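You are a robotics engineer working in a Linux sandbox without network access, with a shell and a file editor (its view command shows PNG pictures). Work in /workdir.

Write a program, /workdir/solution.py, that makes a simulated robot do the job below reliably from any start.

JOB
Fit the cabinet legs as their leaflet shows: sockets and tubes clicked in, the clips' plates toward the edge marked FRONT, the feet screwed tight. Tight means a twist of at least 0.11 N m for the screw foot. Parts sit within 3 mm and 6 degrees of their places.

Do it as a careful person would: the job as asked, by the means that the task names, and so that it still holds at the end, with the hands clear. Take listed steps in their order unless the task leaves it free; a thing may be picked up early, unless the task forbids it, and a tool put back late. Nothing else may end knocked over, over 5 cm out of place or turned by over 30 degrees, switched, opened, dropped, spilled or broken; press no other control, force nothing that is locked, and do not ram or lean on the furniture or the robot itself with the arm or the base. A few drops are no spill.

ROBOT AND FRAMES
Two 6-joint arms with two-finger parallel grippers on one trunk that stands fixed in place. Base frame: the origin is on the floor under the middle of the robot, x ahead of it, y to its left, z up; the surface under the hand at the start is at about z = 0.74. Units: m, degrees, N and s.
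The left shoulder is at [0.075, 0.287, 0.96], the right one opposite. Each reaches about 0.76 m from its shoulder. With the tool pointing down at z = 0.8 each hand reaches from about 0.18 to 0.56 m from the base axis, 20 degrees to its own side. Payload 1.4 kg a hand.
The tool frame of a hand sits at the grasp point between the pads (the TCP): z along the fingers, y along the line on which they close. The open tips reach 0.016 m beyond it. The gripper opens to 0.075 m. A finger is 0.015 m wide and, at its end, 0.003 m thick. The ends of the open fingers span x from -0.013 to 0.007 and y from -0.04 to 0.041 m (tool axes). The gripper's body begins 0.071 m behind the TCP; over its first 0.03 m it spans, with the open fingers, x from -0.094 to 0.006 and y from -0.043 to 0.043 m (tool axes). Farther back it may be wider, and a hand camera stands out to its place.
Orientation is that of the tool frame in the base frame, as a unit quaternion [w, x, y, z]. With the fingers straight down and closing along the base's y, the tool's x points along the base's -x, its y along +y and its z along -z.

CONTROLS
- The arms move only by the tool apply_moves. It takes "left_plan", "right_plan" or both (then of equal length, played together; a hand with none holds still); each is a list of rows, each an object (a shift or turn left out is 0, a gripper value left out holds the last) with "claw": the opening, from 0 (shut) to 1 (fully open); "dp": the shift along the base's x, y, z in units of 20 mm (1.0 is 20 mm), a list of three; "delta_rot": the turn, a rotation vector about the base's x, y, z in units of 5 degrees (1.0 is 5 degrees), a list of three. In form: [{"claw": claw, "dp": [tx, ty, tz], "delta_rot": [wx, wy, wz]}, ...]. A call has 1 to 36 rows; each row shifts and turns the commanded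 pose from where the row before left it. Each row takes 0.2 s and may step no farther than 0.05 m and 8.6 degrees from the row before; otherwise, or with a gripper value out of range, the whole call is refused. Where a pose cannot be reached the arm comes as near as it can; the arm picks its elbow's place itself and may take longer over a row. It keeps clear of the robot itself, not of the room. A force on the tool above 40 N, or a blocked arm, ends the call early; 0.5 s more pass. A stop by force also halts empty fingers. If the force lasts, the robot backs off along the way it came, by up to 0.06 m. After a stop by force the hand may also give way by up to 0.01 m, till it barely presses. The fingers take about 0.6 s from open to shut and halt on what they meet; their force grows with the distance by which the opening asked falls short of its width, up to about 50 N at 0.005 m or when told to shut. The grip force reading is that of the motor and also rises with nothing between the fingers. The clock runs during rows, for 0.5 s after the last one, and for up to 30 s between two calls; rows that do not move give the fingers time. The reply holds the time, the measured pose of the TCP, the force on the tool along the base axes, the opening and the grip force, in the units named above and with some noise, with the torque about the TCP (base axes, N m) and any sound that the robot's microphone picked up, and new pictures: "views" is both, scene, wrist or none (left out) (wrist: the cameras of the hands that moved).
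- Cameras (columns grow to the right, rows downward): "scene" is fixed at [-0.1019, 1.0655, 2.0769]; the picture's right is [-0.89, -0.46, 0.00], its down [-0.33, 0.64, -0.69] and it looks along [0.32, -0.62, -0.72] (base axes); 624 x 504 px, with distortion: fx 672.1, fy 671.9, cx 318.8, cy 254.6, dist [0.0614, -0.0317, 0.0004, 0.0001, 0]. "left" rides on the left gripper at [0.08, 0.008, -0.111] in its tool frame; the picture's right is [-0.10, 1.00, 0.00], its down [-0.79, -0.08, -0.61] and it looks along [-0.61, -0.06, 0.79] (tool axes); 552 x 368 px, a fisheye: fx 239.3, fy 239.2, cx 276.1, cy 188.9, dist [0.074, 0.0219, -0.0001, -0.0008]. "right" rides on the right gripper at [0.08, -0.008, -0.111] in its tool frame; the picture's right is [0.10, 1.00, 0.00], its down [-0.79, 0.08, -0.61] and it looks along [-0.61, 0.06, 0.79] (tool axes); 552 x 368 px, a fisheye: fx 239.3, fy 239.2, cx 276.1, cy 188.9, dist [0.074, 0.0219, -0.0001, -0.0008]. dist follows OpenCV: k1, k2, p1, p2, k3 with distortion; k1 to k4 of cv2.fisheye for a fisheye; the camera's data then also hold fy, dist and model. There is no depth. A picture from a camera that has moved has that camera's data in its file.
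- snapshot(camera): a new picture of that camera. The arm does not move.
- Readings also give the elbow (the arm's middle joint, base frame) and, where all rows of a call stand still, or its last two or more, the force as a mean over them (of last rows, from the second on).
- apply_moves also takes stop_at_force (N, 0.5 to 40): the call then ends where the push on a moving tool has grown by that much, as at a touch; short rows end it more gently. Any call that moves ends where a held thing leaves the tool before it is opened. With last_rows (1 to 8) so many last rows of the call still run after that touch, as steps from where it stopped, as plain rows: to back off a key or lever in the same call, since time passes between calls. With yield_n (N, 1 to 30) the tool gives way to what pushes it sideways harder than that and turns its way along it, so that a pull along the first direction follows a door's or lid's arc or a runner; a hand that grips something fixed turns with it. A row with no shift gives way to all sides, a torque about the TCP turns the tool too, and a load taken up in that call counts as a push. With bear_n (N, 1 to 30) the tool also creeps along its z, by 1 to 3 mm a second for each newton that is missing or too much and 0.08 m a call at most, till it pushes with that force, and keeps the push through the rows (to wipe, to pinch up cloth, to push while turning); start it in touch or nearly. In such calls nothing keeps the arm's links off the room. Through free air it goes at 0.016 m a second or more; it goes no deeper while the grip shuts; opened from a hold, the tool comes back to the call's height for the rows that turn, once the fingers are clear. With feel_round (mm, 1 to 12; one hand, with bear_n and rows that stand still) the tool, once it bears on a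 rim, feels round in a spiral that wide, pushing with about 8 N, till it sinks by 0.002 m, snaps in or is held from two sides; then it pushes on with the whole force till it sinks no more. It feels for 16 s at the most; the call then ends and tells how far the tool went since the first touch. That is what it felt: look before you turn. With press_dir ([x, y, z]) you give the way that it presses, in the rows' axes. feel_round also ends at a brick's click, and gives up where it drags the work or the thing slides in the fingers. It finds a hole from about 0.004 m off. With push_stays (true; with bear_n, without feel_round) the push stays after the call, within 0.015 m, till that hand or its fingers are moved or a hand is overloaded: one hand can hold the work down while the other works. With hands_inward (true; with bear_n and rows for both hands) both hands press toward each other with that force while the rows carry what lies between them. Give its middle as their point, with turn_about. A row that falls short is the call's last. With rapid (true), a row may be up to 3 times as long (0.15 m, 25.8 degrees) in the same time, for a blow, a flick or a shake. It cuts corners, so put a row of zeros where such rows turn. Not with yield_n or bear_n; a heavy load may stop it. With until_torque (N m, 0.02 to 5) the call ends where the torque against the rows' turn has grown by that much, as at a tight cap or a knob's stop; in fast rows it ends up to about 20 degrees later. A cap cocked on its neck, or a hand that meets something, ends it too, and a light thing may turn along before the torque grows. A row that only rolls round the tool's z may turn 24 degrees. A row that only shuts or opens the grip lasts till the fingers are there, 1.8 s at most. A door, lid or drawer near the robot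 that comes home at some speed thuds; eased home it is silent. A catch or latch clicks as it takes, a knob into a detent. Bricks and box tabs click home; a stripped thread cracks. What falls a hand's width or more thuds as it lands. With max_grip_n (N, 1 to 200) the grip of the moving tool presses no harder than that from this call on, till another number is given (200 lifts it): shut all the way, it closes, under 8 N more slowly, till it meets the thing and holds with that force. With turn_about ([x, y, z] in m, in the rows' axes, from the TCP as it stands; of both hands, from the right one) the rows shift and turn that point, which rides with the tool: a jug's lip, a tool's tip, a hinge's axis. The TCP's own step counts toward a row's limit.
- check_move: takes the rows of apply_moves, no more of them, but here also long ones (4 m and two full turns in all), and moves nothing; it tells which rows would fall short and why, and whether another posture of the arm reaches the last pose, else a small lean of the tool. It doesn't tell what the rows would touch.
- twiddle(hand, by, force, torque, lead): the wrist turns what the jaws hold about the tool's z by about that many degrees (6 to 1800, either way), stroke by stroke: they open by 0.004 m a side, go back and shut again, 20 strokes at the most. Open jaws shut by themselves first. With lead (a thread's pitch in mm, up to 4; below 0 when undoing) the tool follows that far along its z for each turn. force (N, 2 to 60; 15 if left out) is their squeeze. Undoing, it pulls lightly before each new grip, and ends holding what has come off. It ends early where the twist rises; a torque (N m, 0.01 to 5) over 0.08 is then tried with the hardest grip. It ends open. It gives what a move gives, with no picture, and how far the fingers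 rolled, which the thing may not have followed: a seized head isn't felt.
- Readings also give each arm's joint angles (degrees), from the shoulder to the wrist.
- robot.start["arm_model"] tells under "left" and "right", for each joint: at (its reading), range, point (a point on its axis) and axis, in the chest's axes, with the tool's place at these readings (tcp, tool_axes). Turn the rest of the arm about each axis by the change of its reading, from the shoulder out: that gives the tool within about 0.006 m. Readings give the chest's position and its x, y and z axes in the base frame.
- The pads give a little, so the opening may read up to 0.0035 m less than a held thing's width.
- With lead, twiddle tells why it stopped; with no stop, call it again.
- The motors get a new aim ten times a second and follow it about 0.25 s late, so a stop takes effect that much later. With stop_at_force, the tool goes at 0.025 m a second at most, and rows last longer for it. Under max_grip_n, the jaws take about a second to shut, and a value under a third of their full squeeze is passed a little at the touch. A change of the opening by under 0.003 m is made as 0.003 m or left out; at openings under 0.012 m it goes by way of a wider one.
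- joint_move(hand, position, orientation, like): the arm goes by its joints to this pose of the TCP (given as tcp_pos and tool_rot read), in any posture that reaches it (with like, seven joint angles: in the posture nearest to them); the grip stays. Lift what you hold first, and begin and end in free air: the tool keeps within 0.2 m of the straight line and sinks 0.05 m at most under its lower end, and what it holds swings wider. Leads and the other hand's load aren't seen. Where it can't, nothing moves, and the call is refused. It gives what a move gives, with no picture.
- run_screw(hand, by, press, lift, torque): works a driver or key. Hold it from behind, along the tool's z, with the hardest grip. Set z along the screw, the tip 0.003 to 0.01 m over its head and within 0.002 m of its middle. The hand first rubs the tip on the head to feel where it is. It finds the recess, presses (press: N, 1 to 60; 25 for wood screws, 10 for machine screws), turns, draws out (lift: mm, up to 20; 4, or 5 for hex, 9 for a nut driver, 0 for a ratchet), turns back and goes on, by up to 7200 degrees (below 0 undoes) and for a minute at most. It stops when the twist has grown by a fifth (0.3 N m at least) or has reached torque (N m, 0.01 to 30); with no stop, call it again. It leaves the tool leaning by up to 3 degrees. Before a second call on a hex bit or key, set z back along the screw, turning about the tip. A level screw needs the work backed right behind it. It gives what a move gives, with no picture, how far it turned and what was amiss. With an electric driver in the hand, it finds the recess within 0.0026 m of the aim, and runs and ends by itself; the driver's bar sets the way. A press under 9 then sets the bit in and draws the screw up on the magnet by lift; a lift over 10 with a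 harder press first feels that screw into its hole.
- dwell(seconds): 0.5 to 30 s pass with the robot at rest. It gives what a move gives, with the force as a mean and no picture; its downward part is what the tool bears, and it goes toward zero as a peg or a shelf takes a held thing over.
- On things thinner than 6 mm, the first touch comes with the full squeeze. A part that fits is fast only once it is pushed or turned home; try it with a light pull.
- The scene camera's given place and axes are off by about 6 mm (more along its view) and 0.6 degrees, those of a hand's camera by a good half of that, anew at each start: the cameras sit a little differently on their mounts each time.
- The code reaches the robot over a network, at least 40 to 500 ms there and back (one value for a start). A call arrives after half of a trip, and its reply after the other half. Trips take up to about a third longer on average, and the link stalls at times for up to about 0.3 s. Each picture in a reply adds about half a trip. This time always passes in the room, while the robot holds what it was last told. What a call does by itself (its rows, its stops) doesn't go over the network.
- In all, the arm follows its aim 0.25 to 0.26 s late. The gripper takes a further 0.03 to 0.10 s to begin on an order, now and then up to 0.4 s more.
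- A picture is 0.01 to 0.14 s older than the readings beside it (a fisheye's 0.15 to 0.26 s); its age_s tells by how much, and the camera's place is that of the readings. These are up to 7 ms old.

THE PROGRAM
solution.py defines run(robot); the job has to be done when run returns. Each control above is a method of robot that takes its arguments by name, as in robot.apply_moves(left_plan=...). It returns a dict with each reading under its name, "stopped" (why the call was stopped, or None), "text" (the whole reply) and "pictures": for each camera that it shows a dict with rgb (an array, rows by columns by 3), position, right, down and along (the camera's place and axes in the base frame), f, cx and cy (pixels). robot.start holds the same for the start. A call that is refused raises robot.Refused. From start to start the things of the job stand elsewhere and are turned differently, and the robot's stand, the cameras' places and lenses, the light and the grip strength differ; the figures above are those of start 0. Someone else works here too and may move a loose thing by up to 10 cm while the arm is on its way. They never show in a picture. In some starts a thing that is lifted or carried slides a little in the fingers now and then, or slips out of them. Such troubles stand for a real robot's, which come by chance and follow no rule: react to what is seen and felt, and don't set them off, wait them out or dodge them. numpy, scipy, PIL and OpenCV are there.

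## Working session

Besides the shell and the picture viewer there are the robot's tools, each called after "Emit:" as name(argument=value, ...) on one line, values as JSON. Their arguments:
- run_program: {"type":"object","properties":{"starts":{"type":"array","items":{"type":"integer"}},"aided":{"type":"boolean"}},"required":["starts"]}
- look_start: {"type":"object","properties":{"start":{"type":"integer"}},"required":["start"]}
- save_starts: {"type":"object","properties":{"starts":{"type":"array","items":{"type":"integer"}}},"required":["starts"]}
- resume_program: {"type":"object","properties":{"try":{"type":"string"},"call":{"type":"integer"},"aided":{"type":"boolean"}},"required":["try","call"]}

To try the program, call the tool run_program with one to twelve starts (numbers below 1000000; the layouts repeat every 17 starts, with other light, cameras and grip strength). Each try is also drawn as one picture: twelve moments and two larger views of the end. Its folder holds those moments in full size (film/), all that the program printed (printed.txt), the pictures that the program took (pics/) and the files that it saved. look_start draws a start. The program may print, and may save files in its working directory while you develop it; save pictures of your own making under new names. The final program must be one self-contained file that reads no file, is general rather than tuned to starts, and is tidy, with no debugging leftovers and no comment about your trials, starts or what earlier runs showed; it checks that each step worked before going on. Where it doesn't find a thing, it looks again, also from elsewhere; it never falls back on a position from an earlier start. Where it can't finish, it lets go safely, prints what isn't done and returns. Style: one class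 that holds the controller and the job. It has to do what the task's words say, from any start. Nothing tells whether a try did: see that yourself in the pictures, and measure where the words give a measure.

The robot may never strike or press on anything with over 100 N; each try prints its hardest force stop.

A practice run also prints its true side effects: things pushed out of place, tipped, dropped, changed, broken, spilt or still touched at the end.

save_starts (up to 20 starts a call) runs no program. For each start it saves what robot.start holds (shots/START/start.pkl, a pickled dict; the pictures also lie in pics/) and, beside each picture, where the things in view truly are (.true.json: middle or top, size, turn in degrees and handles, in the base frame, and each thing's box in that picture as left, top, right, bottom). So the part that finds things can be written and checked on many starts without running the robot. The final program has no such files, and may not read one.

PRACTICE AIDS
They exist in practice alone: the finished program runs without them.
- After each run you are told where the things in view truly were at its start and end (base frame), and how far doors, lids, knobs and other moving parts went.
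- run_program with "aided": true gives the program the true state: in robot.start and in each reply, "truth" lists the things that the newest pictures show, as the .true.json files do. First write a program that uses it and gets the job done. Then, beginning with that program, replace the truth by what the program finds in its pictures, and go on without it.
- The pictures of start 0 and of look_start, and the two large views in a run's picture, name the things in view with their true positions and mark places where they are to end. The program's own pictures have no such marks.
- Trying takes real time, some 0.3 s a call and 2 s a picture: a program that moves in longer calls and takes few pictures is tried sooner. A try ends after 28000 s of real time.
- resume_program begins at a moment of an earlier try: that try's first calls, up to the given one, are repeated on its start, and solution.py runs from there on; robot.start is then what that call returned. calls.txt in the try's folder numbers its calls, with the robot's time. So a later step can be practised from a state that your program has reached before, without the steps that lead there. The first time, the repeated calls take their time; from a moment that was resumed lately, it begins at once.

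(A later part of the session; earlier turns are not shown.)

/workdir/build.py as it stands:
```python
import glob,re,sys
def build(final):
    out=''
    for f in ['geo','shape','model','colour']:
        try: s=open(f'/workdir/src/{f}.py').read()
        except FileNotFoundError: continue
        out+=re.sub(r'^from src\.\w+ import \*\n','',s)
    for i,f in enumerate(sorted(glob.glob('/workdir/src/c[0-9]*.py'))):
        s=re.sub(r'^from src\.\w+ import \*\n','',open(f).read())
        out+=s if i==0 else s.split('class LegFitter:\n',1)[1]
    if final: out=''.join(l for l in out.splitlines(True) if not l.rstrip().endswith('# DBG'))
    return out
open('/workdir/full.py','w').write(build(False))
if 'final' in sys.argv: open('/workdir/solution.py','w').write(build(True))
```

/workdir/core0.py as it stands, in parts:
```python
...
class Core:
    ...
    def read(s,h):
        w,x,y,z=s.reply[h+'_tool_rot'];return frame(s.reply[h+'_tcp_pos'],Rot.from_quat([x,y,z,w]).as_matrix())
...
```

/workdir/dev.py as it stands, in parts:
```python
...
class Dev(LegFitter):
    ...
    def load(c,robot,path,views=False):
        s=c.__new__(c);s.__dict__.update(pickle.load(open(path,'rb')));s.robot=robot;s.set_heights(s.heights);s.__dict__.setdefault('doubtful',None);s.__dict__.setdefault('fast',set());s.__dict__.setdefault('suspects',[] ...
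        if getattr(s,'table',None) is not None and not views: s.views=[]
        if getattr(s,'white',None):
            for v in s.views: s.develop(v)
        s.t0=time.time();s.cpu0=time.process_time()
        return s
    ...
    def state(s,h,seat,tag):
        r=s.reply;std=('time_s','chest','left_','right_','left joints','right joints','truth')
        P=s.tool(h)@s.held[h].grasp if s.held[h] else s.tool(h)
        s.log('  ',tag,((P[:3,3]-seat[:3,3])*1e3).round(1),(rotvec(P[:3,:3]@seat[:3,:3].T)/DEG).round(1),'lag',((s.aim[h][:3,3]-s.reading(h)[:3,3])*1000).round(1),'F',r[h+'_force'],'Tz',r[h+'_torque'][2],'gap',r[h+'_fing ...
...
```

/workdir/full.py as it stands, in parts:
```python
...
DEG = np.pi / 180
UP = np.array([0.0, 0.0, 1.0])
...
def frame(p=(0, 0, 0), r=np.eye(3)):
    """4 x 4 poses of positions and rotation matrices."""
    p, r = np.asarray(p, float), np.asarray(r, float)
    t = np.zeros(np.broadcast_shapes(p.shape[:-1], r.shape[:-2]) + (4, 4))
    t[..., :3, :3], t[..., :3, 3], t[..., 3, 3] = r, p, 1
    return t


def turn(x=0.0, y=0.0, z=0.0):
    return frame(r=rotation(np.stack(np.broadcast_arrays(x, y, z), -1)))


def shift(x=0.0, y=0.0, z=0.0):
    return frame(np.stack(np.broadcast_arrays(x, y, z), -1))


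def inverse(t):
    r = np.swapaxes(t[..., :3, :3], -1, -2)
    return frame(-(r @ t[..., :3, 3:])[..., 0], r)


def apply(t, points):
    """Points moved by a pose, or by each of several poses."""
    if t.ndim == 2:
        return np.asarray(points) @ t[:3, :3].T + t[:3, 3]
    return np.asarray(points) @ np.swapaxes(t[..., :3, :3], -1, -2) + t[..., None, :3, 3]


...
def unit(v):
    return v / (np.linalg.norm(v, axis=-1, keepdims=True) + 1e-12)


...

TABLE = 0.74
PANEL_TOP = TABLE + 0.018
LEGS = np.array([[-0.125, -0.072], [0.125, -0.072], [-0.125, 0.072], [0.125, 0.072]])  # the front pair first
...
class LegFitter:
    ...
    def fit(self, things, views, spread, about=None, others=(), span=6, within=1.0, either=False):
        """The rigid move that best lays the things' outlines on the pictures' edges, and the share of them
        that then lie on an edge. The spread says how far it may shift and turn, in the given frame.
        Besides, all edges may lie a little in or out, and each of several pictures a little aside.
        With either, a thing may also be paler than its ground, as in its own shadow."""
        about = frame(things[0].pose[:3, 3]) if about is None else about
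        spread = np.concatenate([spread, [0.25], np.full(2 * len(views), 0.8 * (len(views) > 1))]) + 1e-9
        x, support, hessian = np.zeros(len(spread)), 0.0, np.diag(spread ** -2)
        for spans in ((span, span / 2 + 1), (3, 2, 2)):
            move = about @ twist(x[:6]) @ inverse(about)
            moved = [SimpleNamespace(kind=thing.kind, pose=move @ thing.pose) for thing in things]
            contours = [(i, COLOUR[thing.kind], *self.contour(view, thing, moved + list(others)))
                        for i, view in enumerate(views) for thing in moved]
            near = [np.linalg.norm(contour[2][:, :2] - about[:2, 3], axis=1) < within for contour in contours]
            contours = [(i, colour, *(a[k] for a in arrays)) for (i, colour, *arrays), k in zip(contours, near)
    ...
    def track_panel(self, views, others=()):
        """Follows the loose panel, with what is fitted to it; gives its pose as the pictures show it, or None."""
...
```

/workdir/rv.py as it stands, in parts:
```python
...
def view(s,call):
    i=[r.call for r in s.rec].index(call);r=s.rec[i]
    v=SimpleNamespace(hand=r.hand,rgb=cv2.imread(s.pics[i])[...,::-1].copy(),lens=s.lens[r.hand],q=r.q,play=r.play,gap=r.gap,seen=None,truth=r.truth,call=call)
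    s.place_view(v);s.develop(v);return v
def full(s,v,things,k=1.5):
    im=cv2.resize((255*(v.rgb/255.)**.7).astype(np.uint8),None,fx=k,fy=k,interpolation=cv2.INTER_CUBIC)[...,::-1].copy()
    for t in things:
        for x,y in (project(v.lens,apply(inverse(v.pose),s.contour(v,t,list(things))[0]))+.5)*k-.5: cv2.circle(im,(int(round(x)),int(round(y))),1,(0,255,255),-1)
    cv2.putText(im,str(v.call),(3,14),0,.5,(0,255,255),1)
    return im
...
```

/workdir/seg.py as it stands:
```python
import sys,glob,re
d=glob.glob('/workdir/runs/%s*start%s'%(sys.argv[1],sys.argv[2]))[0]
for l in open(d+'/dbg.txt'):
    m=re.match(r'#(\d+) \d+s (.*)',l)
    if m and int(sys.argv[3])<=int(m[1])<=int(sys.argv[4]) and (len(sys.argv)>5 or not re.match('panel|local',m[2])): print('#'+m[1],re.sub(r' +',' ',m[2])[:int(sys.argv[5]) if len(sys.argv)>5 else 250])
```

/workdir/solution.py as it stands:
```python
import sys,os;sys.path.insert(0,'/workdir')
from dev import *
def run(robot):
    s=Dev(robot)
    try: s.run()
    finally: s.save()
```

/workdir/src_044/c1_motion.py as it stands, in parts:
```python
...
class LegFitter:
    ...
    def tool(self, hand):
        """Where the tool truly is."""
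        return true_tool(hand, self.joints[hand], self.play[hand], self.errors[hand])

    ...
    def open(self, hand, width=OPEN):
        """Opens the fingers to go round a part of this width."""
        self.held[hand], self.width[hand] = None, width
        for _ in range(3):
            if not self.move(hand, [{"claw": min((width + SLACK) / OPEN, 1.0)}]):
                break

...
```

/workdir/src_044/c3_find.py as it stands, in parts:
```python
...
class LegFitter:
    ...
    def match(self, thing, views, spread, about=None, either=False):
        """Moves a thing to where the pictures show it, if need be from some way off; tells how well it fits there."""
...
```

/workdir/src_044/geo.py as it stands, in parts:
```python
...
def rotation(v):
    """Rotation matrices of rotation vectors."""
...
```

```bash
cd /workdir; cat > st23.py <<'E'
import sys,glob,re,pickle;sys.path.insert(0,'/workdir')
from dev import *
d=glob.glob('runs/%s*start%s'%(sys.argv[1],sys.argv[2]))[0];xy=np.array(sys.argv[3:5],float)
S=pickle.load(open(d+'/state.pkl','rb'));last=None
for r in S['record']:
    if not r.truth: continue
    o=[(x['name'].split()[-1],tuple(x['centre']),x['tilt']) for x in r.truth if np.hypot(*(np.array(x['centre'][:2])-xy))<.02 and x['name'].split()[-1] in('socket','tube')]+[('panel',tuple(x['centre']),x['tilt'],x['yaw']) for x in r.truth if 'panel' in x['name']]
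    o.sort()
    if o!=last and len(o)>1 and int(sys.argv[5])<=r.call<=int(sys.argv[6]): print(r.call,o)
    last=o
E
python3 st23.py 044 86 .34 .031 180 1000 | cut -c1-170 | awk 'NR<28 || NR%4==0'
```

```text
197 [('panel', (0.418, -0.089, 0.749), 0, -87.0), ('socket', (0.342, 0.037, 0.794), 0)]
201 [('panel', (0.418, -0.089, 0.749), 0, -87.0), ('socket', (0.342, 0.033, 0.777), 1)]
211 [('panel', (0.418, -0.089, 0.749), 0, -87.0), ('socket', (0.34, 0.032, 0.773), 1)]
217 [('panel', (0.418, -0.089, 0.749), 0, -87.0), ('socket', (0.34, 0.032, 0.767), 1)]
244 [('panel', (0.417, -0.089, 0.749), 0, -87.0), ('socket', (0.34, 0.032, 0.767), 1)]
341 [('panel', (0.417, -0.089, 0.749), 0, -87.0), ('socket', (0.34, 0.032, 0.767), 1), ('tube', (0.338, 0.032, 0.845), 0)]
350 [('panel', (0.417, -0.089, 0.749), 0, -87.0), ('socket', (0.34, 0.032, 0.767), 1), ('tube', (0.34, 0.031, 0.823), 0)]
358 [('panel', (0.417, -0.089, 0.749), 0, -87.0), ('socket', (0.34, 0.032, 0.767), 0), ('tube', (0.34, 0.031, 0.805), 0)]
387 [('panel', (0.418, -0.089, 0.749), 0, -87.0), ('socket', (0.34, 0.031, 0.767), 0), ('tube', (0.34, 0.031, 0.805), 0)]
406 [('panel', (0.418, -0.089, 0.749), 0, -87.0), ('socket', (0.34, 0.031, 0.767), 0), ('tube', (0.339, 0.031, 0.805), 1)]
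412 [('panel', (0.418, -0.089, 0.749), 0, -87.0), ('socket', (0.34, 0.032, 0.767), 1), ('tube', (0.34, 0.032, 0.805), 1)]
425 [('panel', (0.418, -0.089, 0.749), 0, -87.0), ('socket', (0.34, 0.032, 0.767), 1), ('tube', (0.341, 0.032, 0.805), 1)]
431 [('panel', (0.418, -0.089, 0.749), 0, -87.0), ('socket', (0.34, 0.031, 0.767), 1), ('tube', (0.339, 0.03, 0.805), 1)]
437 [('panel', (0.418, -0.089, 0.749), 0, -87.0), ('socket', (0.34, 0.032, 0.767), 1), ('tube', (0.339, 0.032, 0.805), 1)]
448 [('panel', (0.418, -0.089, 0.749), 0, -87.0), ('socket', (0.34, 0.031, 0.767), 1), ('tube', (0.339, 0.032, 0.805), 1)]
460 [('panel', (0.418, -0.089, 0.749), 0, -87.0), ('socket', (0.34, 0.032, 0.767), 1), ('tube', (0.339, 0.032, 0.805), 1)]
473 [('panel', (0.418, -0.089, 0.749), 0, -87.0), ('socket', (0.34, 0.032, 0.767), 1), ('tube', (0.34, 0.032, 0.805), 1)]
482 [('panel', (0.418, -0.089, 0.749), 0, -87.0), ('socket', (0.34, 0.032, 0.767), 1), ('tube', (0.341, 0.032, 0.805), 1)]
488 [('panel', (0.418, -0.089, 0.749), 0, -87.0), ('socket', (0.34, 0.031, 0.768), 1), ('tube', (0.339, 0.03, 0.805), 2)]
491 [('panel', (0.418, -0.089, 0.749), 0, -87.0), ('socket', (0.34, 0.031, 0.768), 1), ('tube', (0.339, 0.03, 0.805), 1)]
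513 [('panel', (0.418, -0.089, 0.749), 0, -87.0), ('socket', (0.34, 0.032, 0.767), 1), ('tube', (0.339, 0.032, 0.805), 1)]
519 [('panel', (0.418, -0.089, 0.749), 0, -87.0), ('socket', (0.34, 0.033, 0.769), 4), ('tube', (0.34, 0.036, 0.806), 4)]
529 [('panel', (0.418, -0.089, 0.749), 0, -87.0), ('socket', (0.341, 0.033, 0.769), 5), ('tube', (0.342, 0.036, 0.807), 5)]
537 [('panel', (0.418, -0.089, 0.749), 0, -87.0), ('socket', (0.341, 0.032, 0.769), 4), ('tube', (0.343, 0.033, 0.806), 4)]
545 [('panel', (0.418, -0.089, 0.749), 0, -87.0), ('socket', (0.341, 0.032, 0.769), 4), ('tube', (0.344, 0.032, 0.806), 4)]
552 [('panel', (0.418, -0.089, 0.749), 0, -87.0), ('socket', (0.34, 0.032, 0.768), 3), ('tube', (0.339, 0.035, 0.806), 3)]
555 [('panel', (0.418, -0.089, 0.749), 0, -87.0), ('socket', (0.34, 0.032, 0.768), 3), ('tube', (0.339, 0.034, 0.806), 3)]
564 [('panel', (0.418, -0.089, 0.749), 0, -87.0), ('socket', (0.339, 0.032, 0.768), 3), ('tube', (0.338, 0.034, 0.806), 3)]
591 [('panel', (0.418, -0.089, 0.749), 0, -87.0), ('socket', (0.341, 0.031, 0.769), 3), ('tube', (0.343, 0.031, 0.806), 4)]
626 [('panel', (0.418, -0.089, 0.749), 0, -87.0), ('socket', (0.34, 0.033, 0.768), 4), ('tube', (0.34, 0.035, 0.806), 4)]
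652 [('panel', (0.418, -0.089, 0.749), 0, -87.0), ('socket', (0.34, 0.032, 0.768), 2), ('tube', (0.339, 0.033, 0.806), 2)]
691 [('panel', (0.418, -0.089, 0.749), 0, -87.0), ('socket', (0.341, 0.032, 0.768), 3), ('tube', (0.343, 0.031, 0.806), 3)]
738 [('panel', (0.418, -0.089, 0.749), 0, -87.0), ('socket', (0.341, 0.033, 0.769), 4), ('tube', (0.343, 0.034, 0.806), 4)]
770 [('panel', (0.418, -0.089, 0.749), 0, -87.0), ('socket', (0.341, 0.031, 0.768), 2), ('tube', (0.342, 0.03, 0.806), 3)]
799 [('panel', (0.418, -0.089, 0.749), 0, -87.0), ('socket', (0.34, 0.033, 0.769), 4), ('tube', (0.338, 0.035, 0.806), 4)]
846 [('panel', (0.418, -0.089, 0.749), 0, -87.0), ('socket', (0.341, 0.033, 0.768), 3), ('tube', (0.341, 0.034, 0.806), 3)]
870 [('panel', (0.418, -0.089, 0.749), 0, -87.0), ('socket', (0.341, 0.031, 0.768), 3), ('tube', (0.341, 0.029, 0.806), 3)]
```

```bash
cd /workdir; python3 st23.py 044 87 .39 -.234 100 1300 | cut -c1-170 | head -30; python3 st23.py 044 86 .34 .031 860 1400 | cut -c1-170 | head; python3 -c "import mujoco" ; cat > st24.py <<'E'
import sys,glob,re,pickle;sys.path.insert(0,'/workdir')
from dev import *
for d in sorted(glob.glob('runs/0[234]*')):
    try: S=pickle.load(open(d+'/state.pkl','rb'))
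    except Exception: continue
    seated={};out={}
    for r in S.get('record',[]):
        if not r.truth: continue
        P=[x for x in r.truth if 'panel' in x['name']]
        if not P: continue
        for x in r.truth:
            if 'socket' not in x['name']: continue
            l=(np.array(x['centre'])-P[0]['centre'])@rotation(P[0]['yaw']*DEG*UP);k=np.linalg.norm(LEGS-l[:2],axis=1)
            if k.min()>.005: continue
            k=k.argmin()
            if x['centre'][2]<.7675 and x['tilt']<=1: seated.setdefault(k,r.call)
            if k in seated and (x['tilt']>=3 or k in out): out.setdefault(k,[]).append((r.call,x['tilt'],x['centre'][2]))
    for k,o in out.items(): print(d,k,'seated',seated[k],'first',o[0],'max',max(a[1] for a in o),'last bad',[a for a in o if a[1]>=3][-1],'end',o[-1])
E
python3 st24.py
```

```text
141 [('panel', (0.329, -0.097, 0.749), 0, -97.0), ('socket', (0.383, -0.225, 0.793), 0)]
150 [('panel', (0.329, -0.097, 0.749), 0, -97.0), ('socket', (0.385, -0.23, 0.777), 1)]
157 [('panel', (0.329, -0.097, 0.749), 0, -97.0), ('socket', (0.387, -0.229, 0.773), 2)]
163 [('panel', (0.329, -0.097, 0.749), 0, -97.0), ('socket', (0.387, -0.229, 0.768), 1)]
210 [('panel', (0.328, -0.101, 0.749), 0, -96.0), ('socket', (0.387, -0.233, 0.768), 1)]
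244 [('panel', (0.328, -0.101, 0.749), 0, -96.0), ('socket', (0.387, -0.233, 0.768), 1), ('tube', (0.385, -0.232, 0.843), 1)]
250 [('panel', (0.328, -0.101, 0.749), 0, -96.0), ('socket', (0.387, -0.233, 0.768), 1), ('tube', (0.387, -0.233, 0.821), 0)]
258 [('panel', (0.327, -0.101, 0.749), 0, -97.0), ('socket', (0.386, -0.233, 0.767), 0), ('tube', (0.386, -0.233, 0.805), 0)]
273 [('panel', (0.327, -0.101, 0.749), 0, -97.0), ('socket', (0.385, -0.233, 0.767), 0), ('tube', (0.386, -0.233, 0.805), 0)]
345 [('panel', (0.328, -0.101, 0.749), 0, -96.0), ('socket', (0.386, -0.233, 0.767), 0), ('tube', (0.386, -0.233, 0.805), 0)]
407 [('panel', (0.329, -0.102, 0.749), 0, -96.0), ('socket', (0.39, -0.234, 0.769), 5), ('tube', (0.393, -0.235, 0.807), 5)]
860 [('panel', (0.418, -0.089, 0.749), 0, -87.0), ('socket', (0.341, 0.032, 0.768), 3), ('tube', (0.342, 0.031, 0.806), 3)]
867 [('panel', (0.418, -0.089, 0.749), 0, -87.0), ('socket', (0.341, 0.031, 0.768), 3), ('tube', (0.341, 0.029, 0.806), 4)]
870 [('panel', (0.418, -0.089, 0.749), 0, -87.0), ('socket', (0.341, 0.031, 0.768), 3), ('tube', (0.341, 0.029, 0.806), 3)]
875 [('panel', (0.418, -0.089, 0.749), 0, -87.0), ('socket', (0.34, 0.031, 0.768), 3), ('tube', (0.338, 0.03, 0.806), 3)]
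881 [('panel', (0.418, -0.089, 0.749), 0, -87.0), ('socket', (0.34, 0.032, 0.768), 0), ('tube', (0.341, 0.032, 0.806), 0)]
892 [('panel', (0.418, -0.089, 0.749), 0, -87.0), ('socket', (0.34, 0.032, 0.767), 0), ('tube', (0.34, 0.032, 0.805), 0)]
1268 [('panel', (0.418, -0.089, 0.749), 0, -87.0), ('socket', (0.34, 0.032, 0.767), 1), ('tube', (0.34, 0.032, 0.805), 1)]
1276 [('panel', (0.418, -0.089, 0.749), 0, -87.0), ('socket', (0.34, 0.032, 0.767), 0), ('tube', (0.34, 0.031, 0.805), 1)]
1286 [('panel', (0.418, -0.089, 0.749), 0, -87.0), ('socket', (0.34, 0.032, 0.767), 0), ('tube', (0.34, 0.031, 0.805), 0)]
runs/028_start57 0 seated 392 first (860, 5, 0.769) max 14 last bad (900, 14, 0.773) end (900, 14, 0.773)
runs/028_start60 2 seated 194 first (850, 3, 0.768) max 3 last bad (850, 3, 0.768) end (1496, 0, 0.767)
runs/034_start71 0 seated 274 first (497, 3, 0.768) max 3 last bad (559, 3, 0.768) end (1210, 0, 0.767)
runs/044_start84 0 seated 115 first (442, 3, 0.768) max 4 last bad (635, 3, 0.768) end (1120, 0, 0.767)
runs/044_start85 0 seated 176 first (397, 3, 0.768) max 3 last bad (456, 3, 0.768) end (1101, 0, 0.767)
runs/044_start85 1 seated 215 first (540, 4, 0.768) max 4 last bad (579, 3, 0.768) end (1101, 0, 0.767)
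runs/044_start86 0 seated 217 first (519, 4, 0.769) max 5 last bad (875, 3, 0.768) end (1305, 0, 0.767)
runs/044_start87 3 seated 258 first (407, 5, 0.769) max 5 last bad (1205, 5, 0.769) end (1205, 5, 0.769)
```

```bash
cd /workdir; cat > st25.py <<'E'
import sys,glob,re,pickle;sys.path.insert(0,'/workdir')
from dev import *
rows=[]
for d in sorted(glob.glob('runs/0[234]*')):
    try: S=pickle.load(open(d+'/state.pkl','rb'))
    except Exception: continue
    rec={r.call:r for r in S.get('record',[])};G={};hook=False
    for l in open(d+'/dbg.txt'):
        m=re.match(r'#(\d+) \d+s +(.*)',l)
        if not m: continue
        c,t=int(m[1]),m[2]
        if t.startswith('hook'): hook=True
        if t.startswith('MISFIT clip') and c in rec and rec[c].truth:
            T=rec[c].truth;tool=rec[c].tool
            try: C,U=[min([x for x in T if n in x['name']],key=lambda x:np.linalg.norm(np.array(x['centre'])-tool[:3,3])) for n in('clip','tube')]
            except ValueError: continue
            z=(C['centre'][2]-U['centre'][2])*1e3
            if z<35 or U['tilt']>2: continue
            G.setdefault(tuple(np.round(np.array(U['centre'][:2])/.1)),[]).append(((U['yaw']-C['yaw'])%360,z<50.5))
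    for k,g in G.items():
        g=np.array(g);rows.append((d[5:],hook,np.median(g[:,0]),len(g),int(g[:,1].sum())))
pickle.dump(rows,open('/tmp/rows.pkl','wb'))
for hook in(False,True):
    R=np.array([r[2:] for r in rows if r[1]==hook]);print('hook',hook,len(R),R[:,1:].sum(0))
    p=R[:,2].sum()/R[:,1].sum()
    for N in(6,8,10,12,14,16,18,20,24,32):
        res=R[:,2]-p*R[:,1];z=(res*np.exp(1j*N*R[:,0]*DEG)).sum()/np.sqrt((res**2).sum())
        print('  N',N,'%.2f'%abs(z),'%.0f'%(np.angle(z)/DEG))
for r in sorted(rows,key=lambda r:(r[1],r[2]%30)): print(r[0],r[1],'%.0f %.0f'%(r[2],r[2]%30),r[3],r[4],end=' | ')
E
python3 st25.py
```

```text
hook False 46 [178.  46.]
  N 6 0.55 74
  N 8 1.16 -148
  N 10 1.03 -93
  N 12 1.23 -33
  N 14 0.36 -18
  N 16 0.78 153
  N 18 0.62 132
  N 20 1.37 20
  N 24 0.81 161
  N 32 0.74 170
hook True 18 [92. 34.]
  N 6 0.20 121
  N 8 1.24 150
  N 10 0.18 120
  N 12 1.09 71
  N 14 0.17 66
  N 16 0.30 123
  N 18 1.51 -76
  N 20 0.96 -175
  N 24 0.64 -169
  N 32 0.91 -18
028_start56 False 180 0 1 1 | 028_start61 False 240 0 1 1 | 033_start66 False 210 0 1 1 | 036_start74 False 210 0 4 1 | 028_start60 False 33 3 2 1 | 034_start70 False 93 3 9 2 | 034_start71 False 214 4 1 1 | 033_start66 False 125 5 1 1 | 028_start59 False 246 6 1 1 | 028_start61 False 276 6 1 1 | 033_start67 False 276 6 1 0 | 036_start81 False 336 6 17 1 | 036_start76 False 6 6 2 1 | 028_start57 False 37 7 1 0 | 034_start62 False 187 7 2 1 | 036_start81 False 67 7 2 1 | 036_start79 False 188 8 2 1 | 034_start70 False 219 9 2 1 | 034_start65 False 70 10 4 1 | 036_start82 False 10 10 16 1 | 028_start60 False 11 11 1 1 | 033_start67 False 191 11 4 1 | 036_start80 False 343 13 2 1 | 036_start80 False 73 13 3 1 | 034_start65 False 194 14 4 1 | 036_start74 False 224 14 25 1 | 036_start82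 False 196 16 1 1 | 028_start56 False 227 17 1 1 | 034_start62 False 167 17 5 1 | 034_start68 False 317 17 16 1 | 036_start79 False 168 18 1 1 | 034_start67 False 259 19 3 1 | 034_start68 False 80 20 3 1 | 034_start69 False 201 21 3 1 | 028_start58 False 202 22 2 1 | 033_start63 False 82 22 4 1 | 036_start75 False 202 22 3 2 | 031_start59 False 23 23 2 1 | 036_start76 False 293 23 1 1 | 034_start69 False 54 24 2 1 | 028_start58 False 56 26 1 1 | 034_start67 False 206 26 1 1 | 036_start75 False 237 27 1 1 | 028_start57 False 268 28 2 1 | 033_start63 False 28 28 2 1 | 034_start71 False 238 28 14 1 | 044_start86 True 180 0 1 1 | 044_start87 True 60 0 1 1 | 044_start88 True 60 0 1 1 | 044_start83 True 211 1 3 1 | 044_start87 True 181 1 1 0 | 044_start88 True 3 3 1 0 | 041_start81 True 336 6 9 9 | 044_start84 True 276 6 4 1 | 044_start85 True 126 6 8 1 | 044_start83 True 248 8 1 1 | 042_start82 True 10 10 9 6 | 040_start74 True 224 14 9 6 | 044_start86 True 225 15 19 2 | 044_start85 True 108 18 8 0 | 044_start89 True 170 20 1 1 | 044_start84 True 266 26 7 1 | 044_start84 True 266 26 8 1 | 044_start89 True 149 29 1 1 | 
```

```bash
cd /workdir; python3 st22.py 044 87 | sed 's/np.float64//g; s/[()]//g' | cut -c1-190; python3 seg.py 044 87 370 386 200; ls runs/044_start87/o | awk -F_ '$1>=372 && $1<=403' | tr '\n' ' '; cat mont.py; python3 mont.py 4 1 1 $(ls runs/044_start87/o/* | awk -F'[/_]' '$5>=372 && $5<=403')
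```

```text
runs/044_start87
361 l side 2 rel 60.0 tilts 1 0 true along/across/z [-0.6  0.2 49. ] z [69.0, 60.0, 59.9, 54.9] across [1.0, 0.0, -0.1, 0.7] along [3.7, 3.2, 0.1, -1.3]
393 r side 6 rel 181.0 tilts 1 0 true along/across/z [ 2.6  0.1 53. ] z [68.3, 60.4, 58.8, 57.9] across [0.4, 0.4, 0.6, 0.2] along [4.0, 3.8, -1.3, 0.8]
#370  push 18 [ 0.3 1.6 -2.2] [ 0.1 -0.1 0.2] lag [-7.6 7.2 -8.4] F [-0.5, 0.1, 21.2] Tz 0.06 gap 0.0408 
#372 load 0.52 -0.2 -0.0 0.7 -0.1 -0.0 -0.2
#372 panel 0.8 [-0.7 2. 1.3 0.1 0.1 0.3]
#372  MISFIT clip [-0.1 -0. -0.9] [-52.8 11.8] -0.3 lean 0.3
#375 panel 0.79 [-0.2 0.4 1. 0.1 0. 0.1]
#375 INSPECT clip 0 0.64 0.0 -0.1 -1.2 0.1 0.6 -0.3
#375 plan clip 1 right 1.7 -10
#379 pick right clip [0.232 0.1242 0.7401] 0.57 -1.0 -0.1 -0.1 -0.0 -0.0 0.1 
#381 lowered [-0. -0.2 -0.8]
#384 load 0.43 -1.7 -0.1 -0.4 0.0 -0.6 -2.0
#386 load 0.41 0.0 -0.1 -0.0 0.0 0.8 0.1
#386 panel 0.74 [ 0.7 -2.4 0.6 -0.2 0.2 -0.2]
372_85.png 372_86.png 375_87.png 375_88.png 379_89.png 384_90.png 386_91.png 386_92.png 393_93.png 393_94.png import cv2,sys,numpy as np
def mont(files,out,cols=3,scale=1.0,gamma=1.0):
    ims=[]
    for f in files:
        im=cv2.imread(f) if isinstance(f,str) else f
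        if gamma!=1: im=(255*(im/255.)**gamma).astype(np.uint8)
        im=cv2.resize(im,None,fx=scale,fy=scale,interpolation=cv2.INTER_CUBIC if scale>1 else cv2.INTER_AREA)
        if isinstance(f,str): cv2.putText(im,f.split('/')[-1][:-4],(3,14),0,.5,(0,255,255),1)
        ims.append(im)
    h=max(i.shape[0] for i in ims);w=max(i.shape[1] for i in ims)
    rows=(len(ims)+cols-1)//cols
    o=np.zeros((rows*h,min(cols,len(ims))*w,3),np.uint8)
    for k,i in enumerate(ims): o[k//cols*h:k//cols*h+i.shape[0],k%cols*w:k%cols*w+i.shape[1]]=i
    cv2.imwrite(out,o)
if __name__=='__main__':
    mont(sys.argv[4:],'/workdir/pics/m.png',int(sys.argv[1]),float(sys.argv[2]),float(sys.argv[3]))
```

View /workdir/pics/m.png

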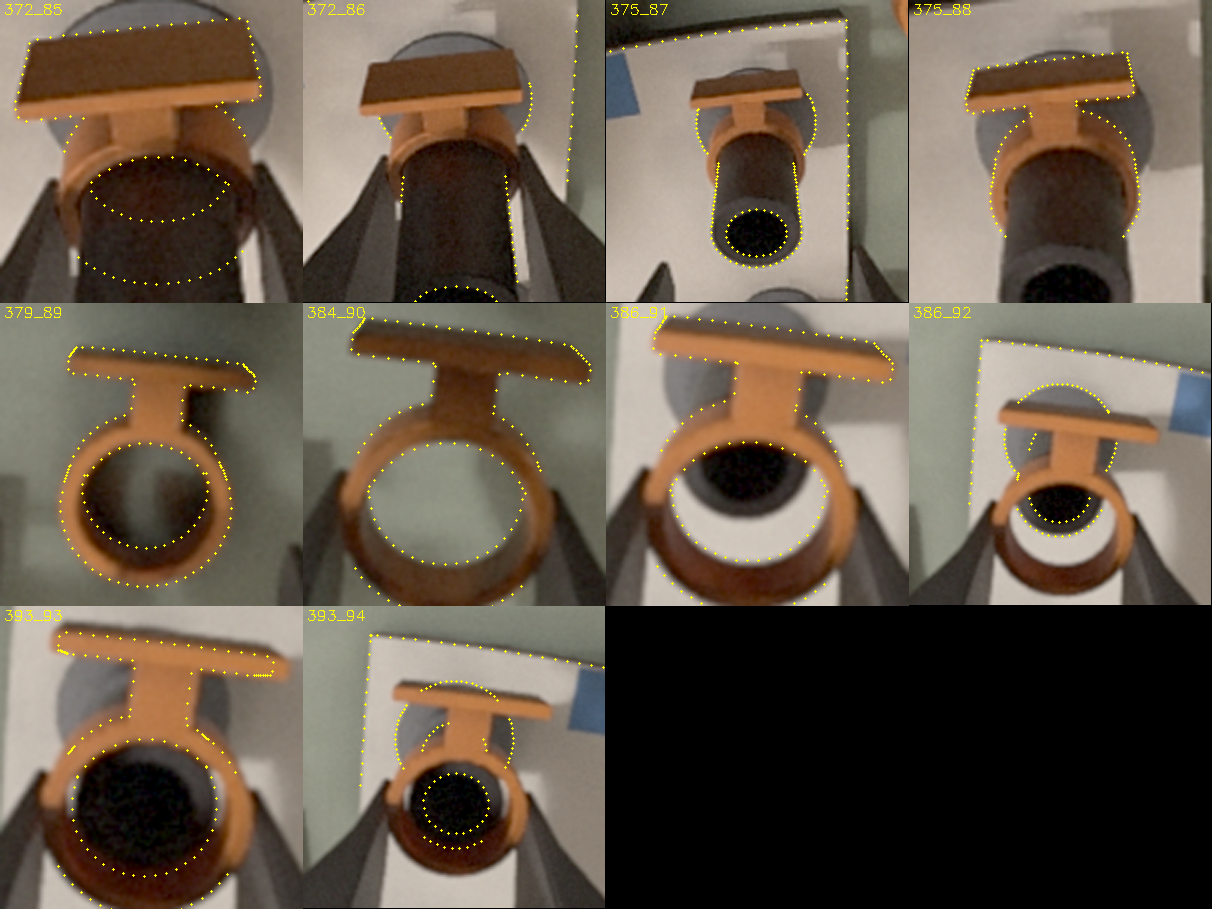

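```bash
cd /workdir; cat src/c2_sight.py | sed -n 1,110p; cat src/colour.py; sed -n 60,103p src/shape.py
```

```text
from src.model import *


class LegFitter:

    # ------------------------------------------------------------ pictures and calibration

    def look(self, hand, picture=None):
        """Takes a picture with a hand's camera."""
        if picture is None:
            picture = self.call("snapshot", camera=hand)["pictures"][hand]
        axes = Rotation.from_matrix(np.array([picture["right"], picture["down"], picture["along"]]).T)
        camera = frame(picture["position"], axes.as_matrix())
        self.mounts[hand].append(inverse(self.reading(hand)) @ camera)
        self.lens[hand] = {key: picture[key] for key in ("model", "f", "fy", "cx", "cy", "dist")}
        self.lens[hand]["size"] = picture["rgb"].shape
        read = frame(self.reading(hand)[:3, 3], (camera @ inverse(self.given_mount(hand)))[:3, :3])
        view = SimpleNamespace(hand=hand, rgb=picture["rgb"], lens=self.lens[hand], q=backward(hand, read),
                               play=self.play[hand], gap=self.gap(hand), seen=None)
        self.place_view(view)
        if self.white:
            self.develop(view)
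        else:
            self.views.append(view)
        self.looked(view)  # DBG
        return view

    def given_mount(self, hand):
        mounts = np.array(self.mounts[hand])
        return frame(mounts[:, :3, 3].mean(0), Rotation.from_matrix(mounts[:, :3, :3]).mean().as_matrix())

    def mount(self, hand):
        """The camera's true pose in the tool frame."""
        return self.given_mount(hand) @ twist(self.errors[hand][54:])

    def place_view(self, view):
        view.tool = true_tool(view.hand, view.q, view.play, self.errors[view.hand])
        view.pose = view.tool @ self.mount(view.hand)

    def develop(self, view):
        """Works out a picture's colours, and where the robot hides the table in it."""
        view.edges, view.masks = colour_maps(view.rgb, self.white[view.hand])
        rows, columns = view.rgb.shape[:2]
        ways = rays(view.lens, np.stack(np.meshgrid(np.arange(1, columns, 3), np.arange(1, rows, 3)), -1))
        stand = np.isfinite(first_hit(ROBOT_STAND, view.pose[:3, 3], ways @ view.pose[:3, :3].T))
        stand = cv2.resize(cv2.dilate(stand.astype(np.float32), np.ones((5, 5))), (columns, rows))
        view.blind = (stand + hand_mask(view.lens, self.mount(view.hand), view.gap) > 0.5).astype(np.uint8)

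    def colours_at(self, views, points):
        """The colours that the pictures show at the points, where the gripper does not hide them."""
        colours = [np.zeros((0, 3))]
        for view in views:
            pixels = project(view.lens, apply(inverse(view.pose), points))
            hidden = sample(hand_mask(view.lens, self.mount(view.hand), view.gap), pixels)
            colours.append(sample(view.rgb, pixels)[hidden < 0.5])
        return np.vstack(colours)

    def balance_colours(self):
        """Takes the panel's top for white."""
        points = apply(self.panel, 0.02 * np.mgrid[-4:5, -3:4, :1].reshape(3, -1).T)
        self.white = {hand: np.median(self.colours_at(self.sightings(hand), points), axis=0) for hand in HANDS}
        for view in self.views:
            self.develop(view)

    def look_around(self, hand, points, count, earlier=(), lowest=0.86):
        """Yields pictures that show the points from ways that the earlier ones did not."""
        number = 2500
        tools = tool_pose(points[self.random.integers(len(points), size=number)],
                          self.random.uniform(-2.6, 2.6, number), self.random.uniform(-0.35, 0.65, number))
        tools = tools @ shift(self.random.uniform(-0.06, 0.03, number), self.random.normal(0, 0.07, number),
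                              -self.random.uniform(0.11, 0.27, number))
        tools = tools[(self.reach(hand, tools) > 7 * DEG) & (tools[:, 2, 3] > lowest)][:400]
        tools = tools[self.clearance(hand, tools, OPEN) > 0.02]
        cameras = np.concatenate([tools @ self.mount(hand)] + [view.pose[None] for view in earlier])
        local = apply(inverse(cameras), points)
        hidden = sample(hand_mask(self.lens[hand], self.mount(hand), OPEN), project(self.lens[hand], local))
        ways = unit(cameras[:, None, :3, 3] - points)
        hidden += [first_hit(ROBOT_STAND, eye, points - eye) < 1 for eye in cameras[:, :3, 3]]
        worth = ((hidden < 0.5) * np.minimum(1, 0.3 / np.linalg.norm(local, axis=-1)) ** 2
                 * np.clip(4 * (ways[..., 2] - 0.35), 0, 1))
        novelty, untried = np.ones(worth.shape), list(range(len(tools)))

        def count_in(i):
            novelty[:] *= 1 - 0.9 * worth[i] * np.exp(-((ways - ways[i]) ** 2).sum(-1) / 0.25)

        for i in range(len(tools), len(cameras)):
            count_in(i)
        while count and untried:
            best = untried.pop(np.argmax((worth * novelty).sum(1)[untried]))
            if self.travel(hand, tools[best]):
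                count_in(best)
                count -= 1
                yield self.look(hand)

    def spots_on_panel(self, view):
        """The dark spots of a picture, and where they would lie at the height of the panel's top."""
        spots = dark_spots(view.rgb)
        ways = rays(view.lens, spots) @ view.pose[:3, :3].T
        spots, ways = spots[ways[:, 2] < -0.15], ways[ways[:, 2] < -0.15]
        return spots, view.pose[:3, 3] + ways * (PANEL_TOP - view.pose[2, 3]) / ways[:, 2:]

    def sight_holes(self, view, panel, groups):
        """Works out the camera's pose over the panel from at least so many of its groups of four holes."""
        camera, (spots, flat) = inverse(panel) @ view.pose, self.spots_on_panel(view)
        flat = apply(inverse(panel), flat)[:, :2]
        holes, pixels = [], []
        for leg, middle in enumerate(LEGS):
            near = np.flatnonzero(np.linalg.norm(flat - middle, axis=1) < 0.055)[:12]
            for four in map(list, itertools.combinations(near, 4)):
                square = flat[four] - flat[four].mean(0)
from src.model import *


# ---------------------------------------------------------------- colours

def colour_maps(rgb, white):
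    """For each colour of thing, an image that rises across its outline, and one that says where it is."""
    rgb = rgb.astype(np.float32) / white.astype(np.float32)
    red, green, blue = np.moveaxis(rgb, -1, 0)
    light, greenness = rgb.mean(2), cv2.GaussianBlur(green - (red + blue) / 2, (0, 0), 0.8)
    table = (greenness > 0.06 * light) & (greenness < 0.14 * light) & (light > 0.25)
    gain = 0.6 / np.percentile(light[table], 60) if table.sum() > 4000 else 1.0
    light, greenness, redness, warmth = (np.float32(gain) * a for a in (light, greenness, red - green, red - blue))
    edges = {"light": light, "grey": light + 3 * greenness + 1.5 * np.maximum(redness - 0.05, 0),
             "orange": 0.6 - redness, "wood": 0.6 - warmth, "white": 1.2 - light + 5 * greenness}
    light, greenness, redness, warmth, grey = (
        cv2.GaussianBlur(a, (0, 0), 0.8) for a in (light, greenness, redness, warmth, edges["grey"]))
    level = light + 0.05
    masks = {"grey": (0.56 - grey) / 0.14, "orange": (redness / level - 0.25) / 0.2,
             "wood": np.minimum(warmth / level - 0.18, 0.3 - redness / level) / 0.08,
             "white": np.minimum((light - 0.4) / 0.1, (0.065 - greenness / level) / 0.02),
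             "green": np.minimum((light - 0.15) / 0.1, (greenness / level - 0.045) / 0.02)}
    return edges, (255 * np.clip(np.stack([masks[colour] for colour in COLOURS], -1), 0, 1)).astype(np.uint8)
            continue
        _, x, y, radius, bore, low, high = solid
        for (z, cap), (r, side) in itertools.product(((low, -1), (high, 1)), ((radius, 1), (bore, -1))):
            if r > 0:
                points, tangents, radial = circle(np.array([x, y, z]), r)
                keep = (side * (radial * (eye - points)).sum(1) > 0) != (cap * (eye[2] - z) > 0)
                pieces.append((points[keep], tangents[keep], unit(side * radial + cap * UP)[keep],
                               np.zeros(keep.sum(), bool)))
        distance = np.hypot(eye[0] - x, eye[1] - y)
        if distance > 1.05 * radius:
            for a in np.arctan2(eye[1] - y, eye[0] - x) + np.array([1, -1]) * np.arccos(radius / distance):
                radial = np.array([np.cos(a), np.sin(a), 0])
                line(radius * radial + [x, y, low], radius * radial + [x, y, high], radial)
    for radius, middle in rings:
        if unit(eye - middle)[2] > 0.3:
            points, tangents, radial = circle(middle, radius)
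            pieces.append((points, tangents, radial, np.ones(len(points), bool)))
    points, tangents, outward, inner = (np.concatenate(p) for p in zip(*pieces))
    sight = unit(points - eye)
    away = unit(np.cross(sight, tangents))
    away *= np.sign((away * outward).sum(1))[:, None]
    clear = np.isinf(first_hit(solids, eye, points + 0.3 * step * away - eye))
    keep = np.where(inner, True, clear)
    return points[keep], tangents[keep], away[keep], inner[keep]


def edge_offsets(image, at, normal, span, either=False):
    """Where along each normal the image rises most, or changes most either way, and by what share of its level."""
    steps = np.arange(-span - 1, span + 1.01, 0.5)
    line = at[:, None] + steps[:, None] * normal[:, None]
    side = normal[:, None, ::-1] * [1, -1]
    profile = (sample(image, line) + sample(image, line + side) + sample(image, line - side)) / 3
    rise = profile[:, 4:] - profile[:, :-4]
    rise = np.abs(rise) if either else rise
    steps = steps[2:-2]
    best = np.argmax((rise * np.exp(-0.5 * (steps / (0.9 * span)) ** 2))[:, 1:-1], 1) + 1
    rows = np.arange(len(at))
    for _ in range(2):
        best = np.clip(best + (rise[rows, best + 1] > rise[rows, best]) - (rise[rows, best - 1] > rise[rows, best]),
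                       1, len(steps) - 2)
    a, b, c = rise[rows, best - 1], rise[rows, best], rise[rows, best + 1]
    peak = (b >= a) & (b >= c)
    return (steps[best] + 0.25 * np.clip((a - c) / np.minimum(a - 2 * b + c, -1e-6), -2, 2),
            b * peak / (np.abs(profile[rows, best + 2]) + 0.1))
```

```bash
cd /workdir; cat > st26.py <<'E'
import sys,glob,re,pickle;sys.path.insert(0,'/workdir')
from dev import *
import rv
def cases(run,start,every=1):
    s=rv.load(run,start);L=open(s.dir+'/dbg.txt').read().split('\n')
    marks=sorted(glob.glob(s.dir+'/st/*'));n=0
    for f,g in zip(marks,marks[1:]+['/9999_']):
        if 'clip' not in f.split('/')[-1]: continue
        a,b=[int(x.split('/')[-1][:4]) for x in(f,g)];M=pickle.load(open(f,'rb'));leg=int(f[-5])
        s.panel,s.fitted,s.loose=M['panel'],M['fitted'],[t for t in M['loose'] if t.kind!='clip']
        for r in s.rec:
            if not a<r.call<=b or not r.truth: continue
            ls=[l for l in L if l.startswith('#%d '%r.call)]
            if not(any(' load ' in l for l in ls) and any(' panel ' in l for l in ls)): continue
            n+=1
            if n%every: continue
            try: P,C,U,K=[min([x for x in r.truth if k in x['name']],key=lambda x:np.linalg.norm(np.array(x['centre'])-r.tool[:3,3])) for k in('panel','clip','tube','socket')]
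            except ValueError: continue
            v=rv.view(s,r.call);Pt=shift(*P['centre'][:2],PANEL_TOP)@turn(z=P['yaw']*DEG)
            loc=lambda x:np.array(x['centre'])
            Ct=inverse(Pt)@frame(loc(C))@turn(z=C['yaw']*DEG)@shift(0,.00745,-.01085)
            u=apply(inverse(Pt),loc(U));
            c0=SimpleNamespace(kind='clip',pose=s.panel@Ct);panel=s.track_panel([v],[c0])
            if panel is None: continue
            yield s,v,leg,panel,Ct,u,U['tilt'],any('MISFIT' in l for l in ls)
if __name__=='__main__':
    Dev.log=lambda *a:None
    out=[]
    for start in(83,84,85,86,87,88,89):
        R=[]
        for s,v,leg,panel,Ct,u,tilt,mis in cases('044',start,3 if start in(84,85,86) else 1):
            if Ct[2,3]<.07: continue
            row=[]
            for bias in(.25,.6,1.5):
                full.EDGE=bias
                c=SimpleNamespace(kind='clip',pose=panel@Ct);s.match(c,[v],[.0015,.0015,.0015,.01,.01,.04])
                sup=s.match(c,[v],[.0015,.0015,.0015,.01,.01,.04])
                e=((inverse(panel)@c.pose)-Ct)[:3,3]*1e3;w=unit((inverse(panel)@v.pose)[:3,3]-Ct[:3,3])*[1,1,0];w=unit(w)
                row+=[sup,s.fitted_by[0][6],e@w,e[2]]
            R.append(row)
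        R=np.array(R);print(start,len(R),R.mean(0).round(2),R.std(0)[[2,3,6,7,10,11]].round(2),flush=True)
E
sed -e 's/np.concatenate(\[spread, \[0.25\]/np.concatenate([spread, [EDGE]/' -e 's/^TABLE = 0.74/TABLE = 0.74\nEDGE=.25/' -i full.py; time python3 st26.py; python3 build.py
```

```text
83 6 [ 0.66 -0.08  0.67 -0.67  0.66 -0.15  0.81 -0.47  0.66 -0.18  0.85 -0.4 ] [0.67 0.53 0.64 0.49 0.63 0.49]
84 14 [ 0.63 -0.08 -0.84 -1.15  0.64 -0.17 -0.64 -0.91  0.64 -0.22 -0.54 -0.79] [0.79 0.84 0.76 0.78 0.75 0.74]
85 10 [ 0.57 -0.05  0.47 -1.02  0.58 -0.19  0.76 -0.66  0.58 -0.29  0.99 -0.38] [0.73 0.74 0.7  0.71 0.71 0.72]
86 22 [ 0.69 -0.05  0.45 -0.14  0.69 -0.1   0.55 -0.01  0.69 -0.12  0.6   0.05] [0.53 0.6  0.55 0.64 0.56 0.67]
87 4 [ 0.53 -0.12  0.19 -1.41  0.54 -0.33  0.5  -0.69  0.54 -0.46  0.6  -0.48] [1.05 0.66 1.07 0.38 1.12 0.41]
88 4 [0.69 0.01 0.15 0.12 0.69 0.02 0.16 0.08 0.69 0.02 0.16 0.08] [0.77 0.72 0.74 0.79 0.75 0.82]
89 4 [ 0.53  0.01 -1.39 -0.74  0.53 -0.01 -1.33 -0.71  0.53 -0.02 -1.29 -0.7 ] [1.09 0.98 1.07 0.84 1.16 0.69]
real	0m15.413s
user	0m15.076s
sys	0m0.515s
```

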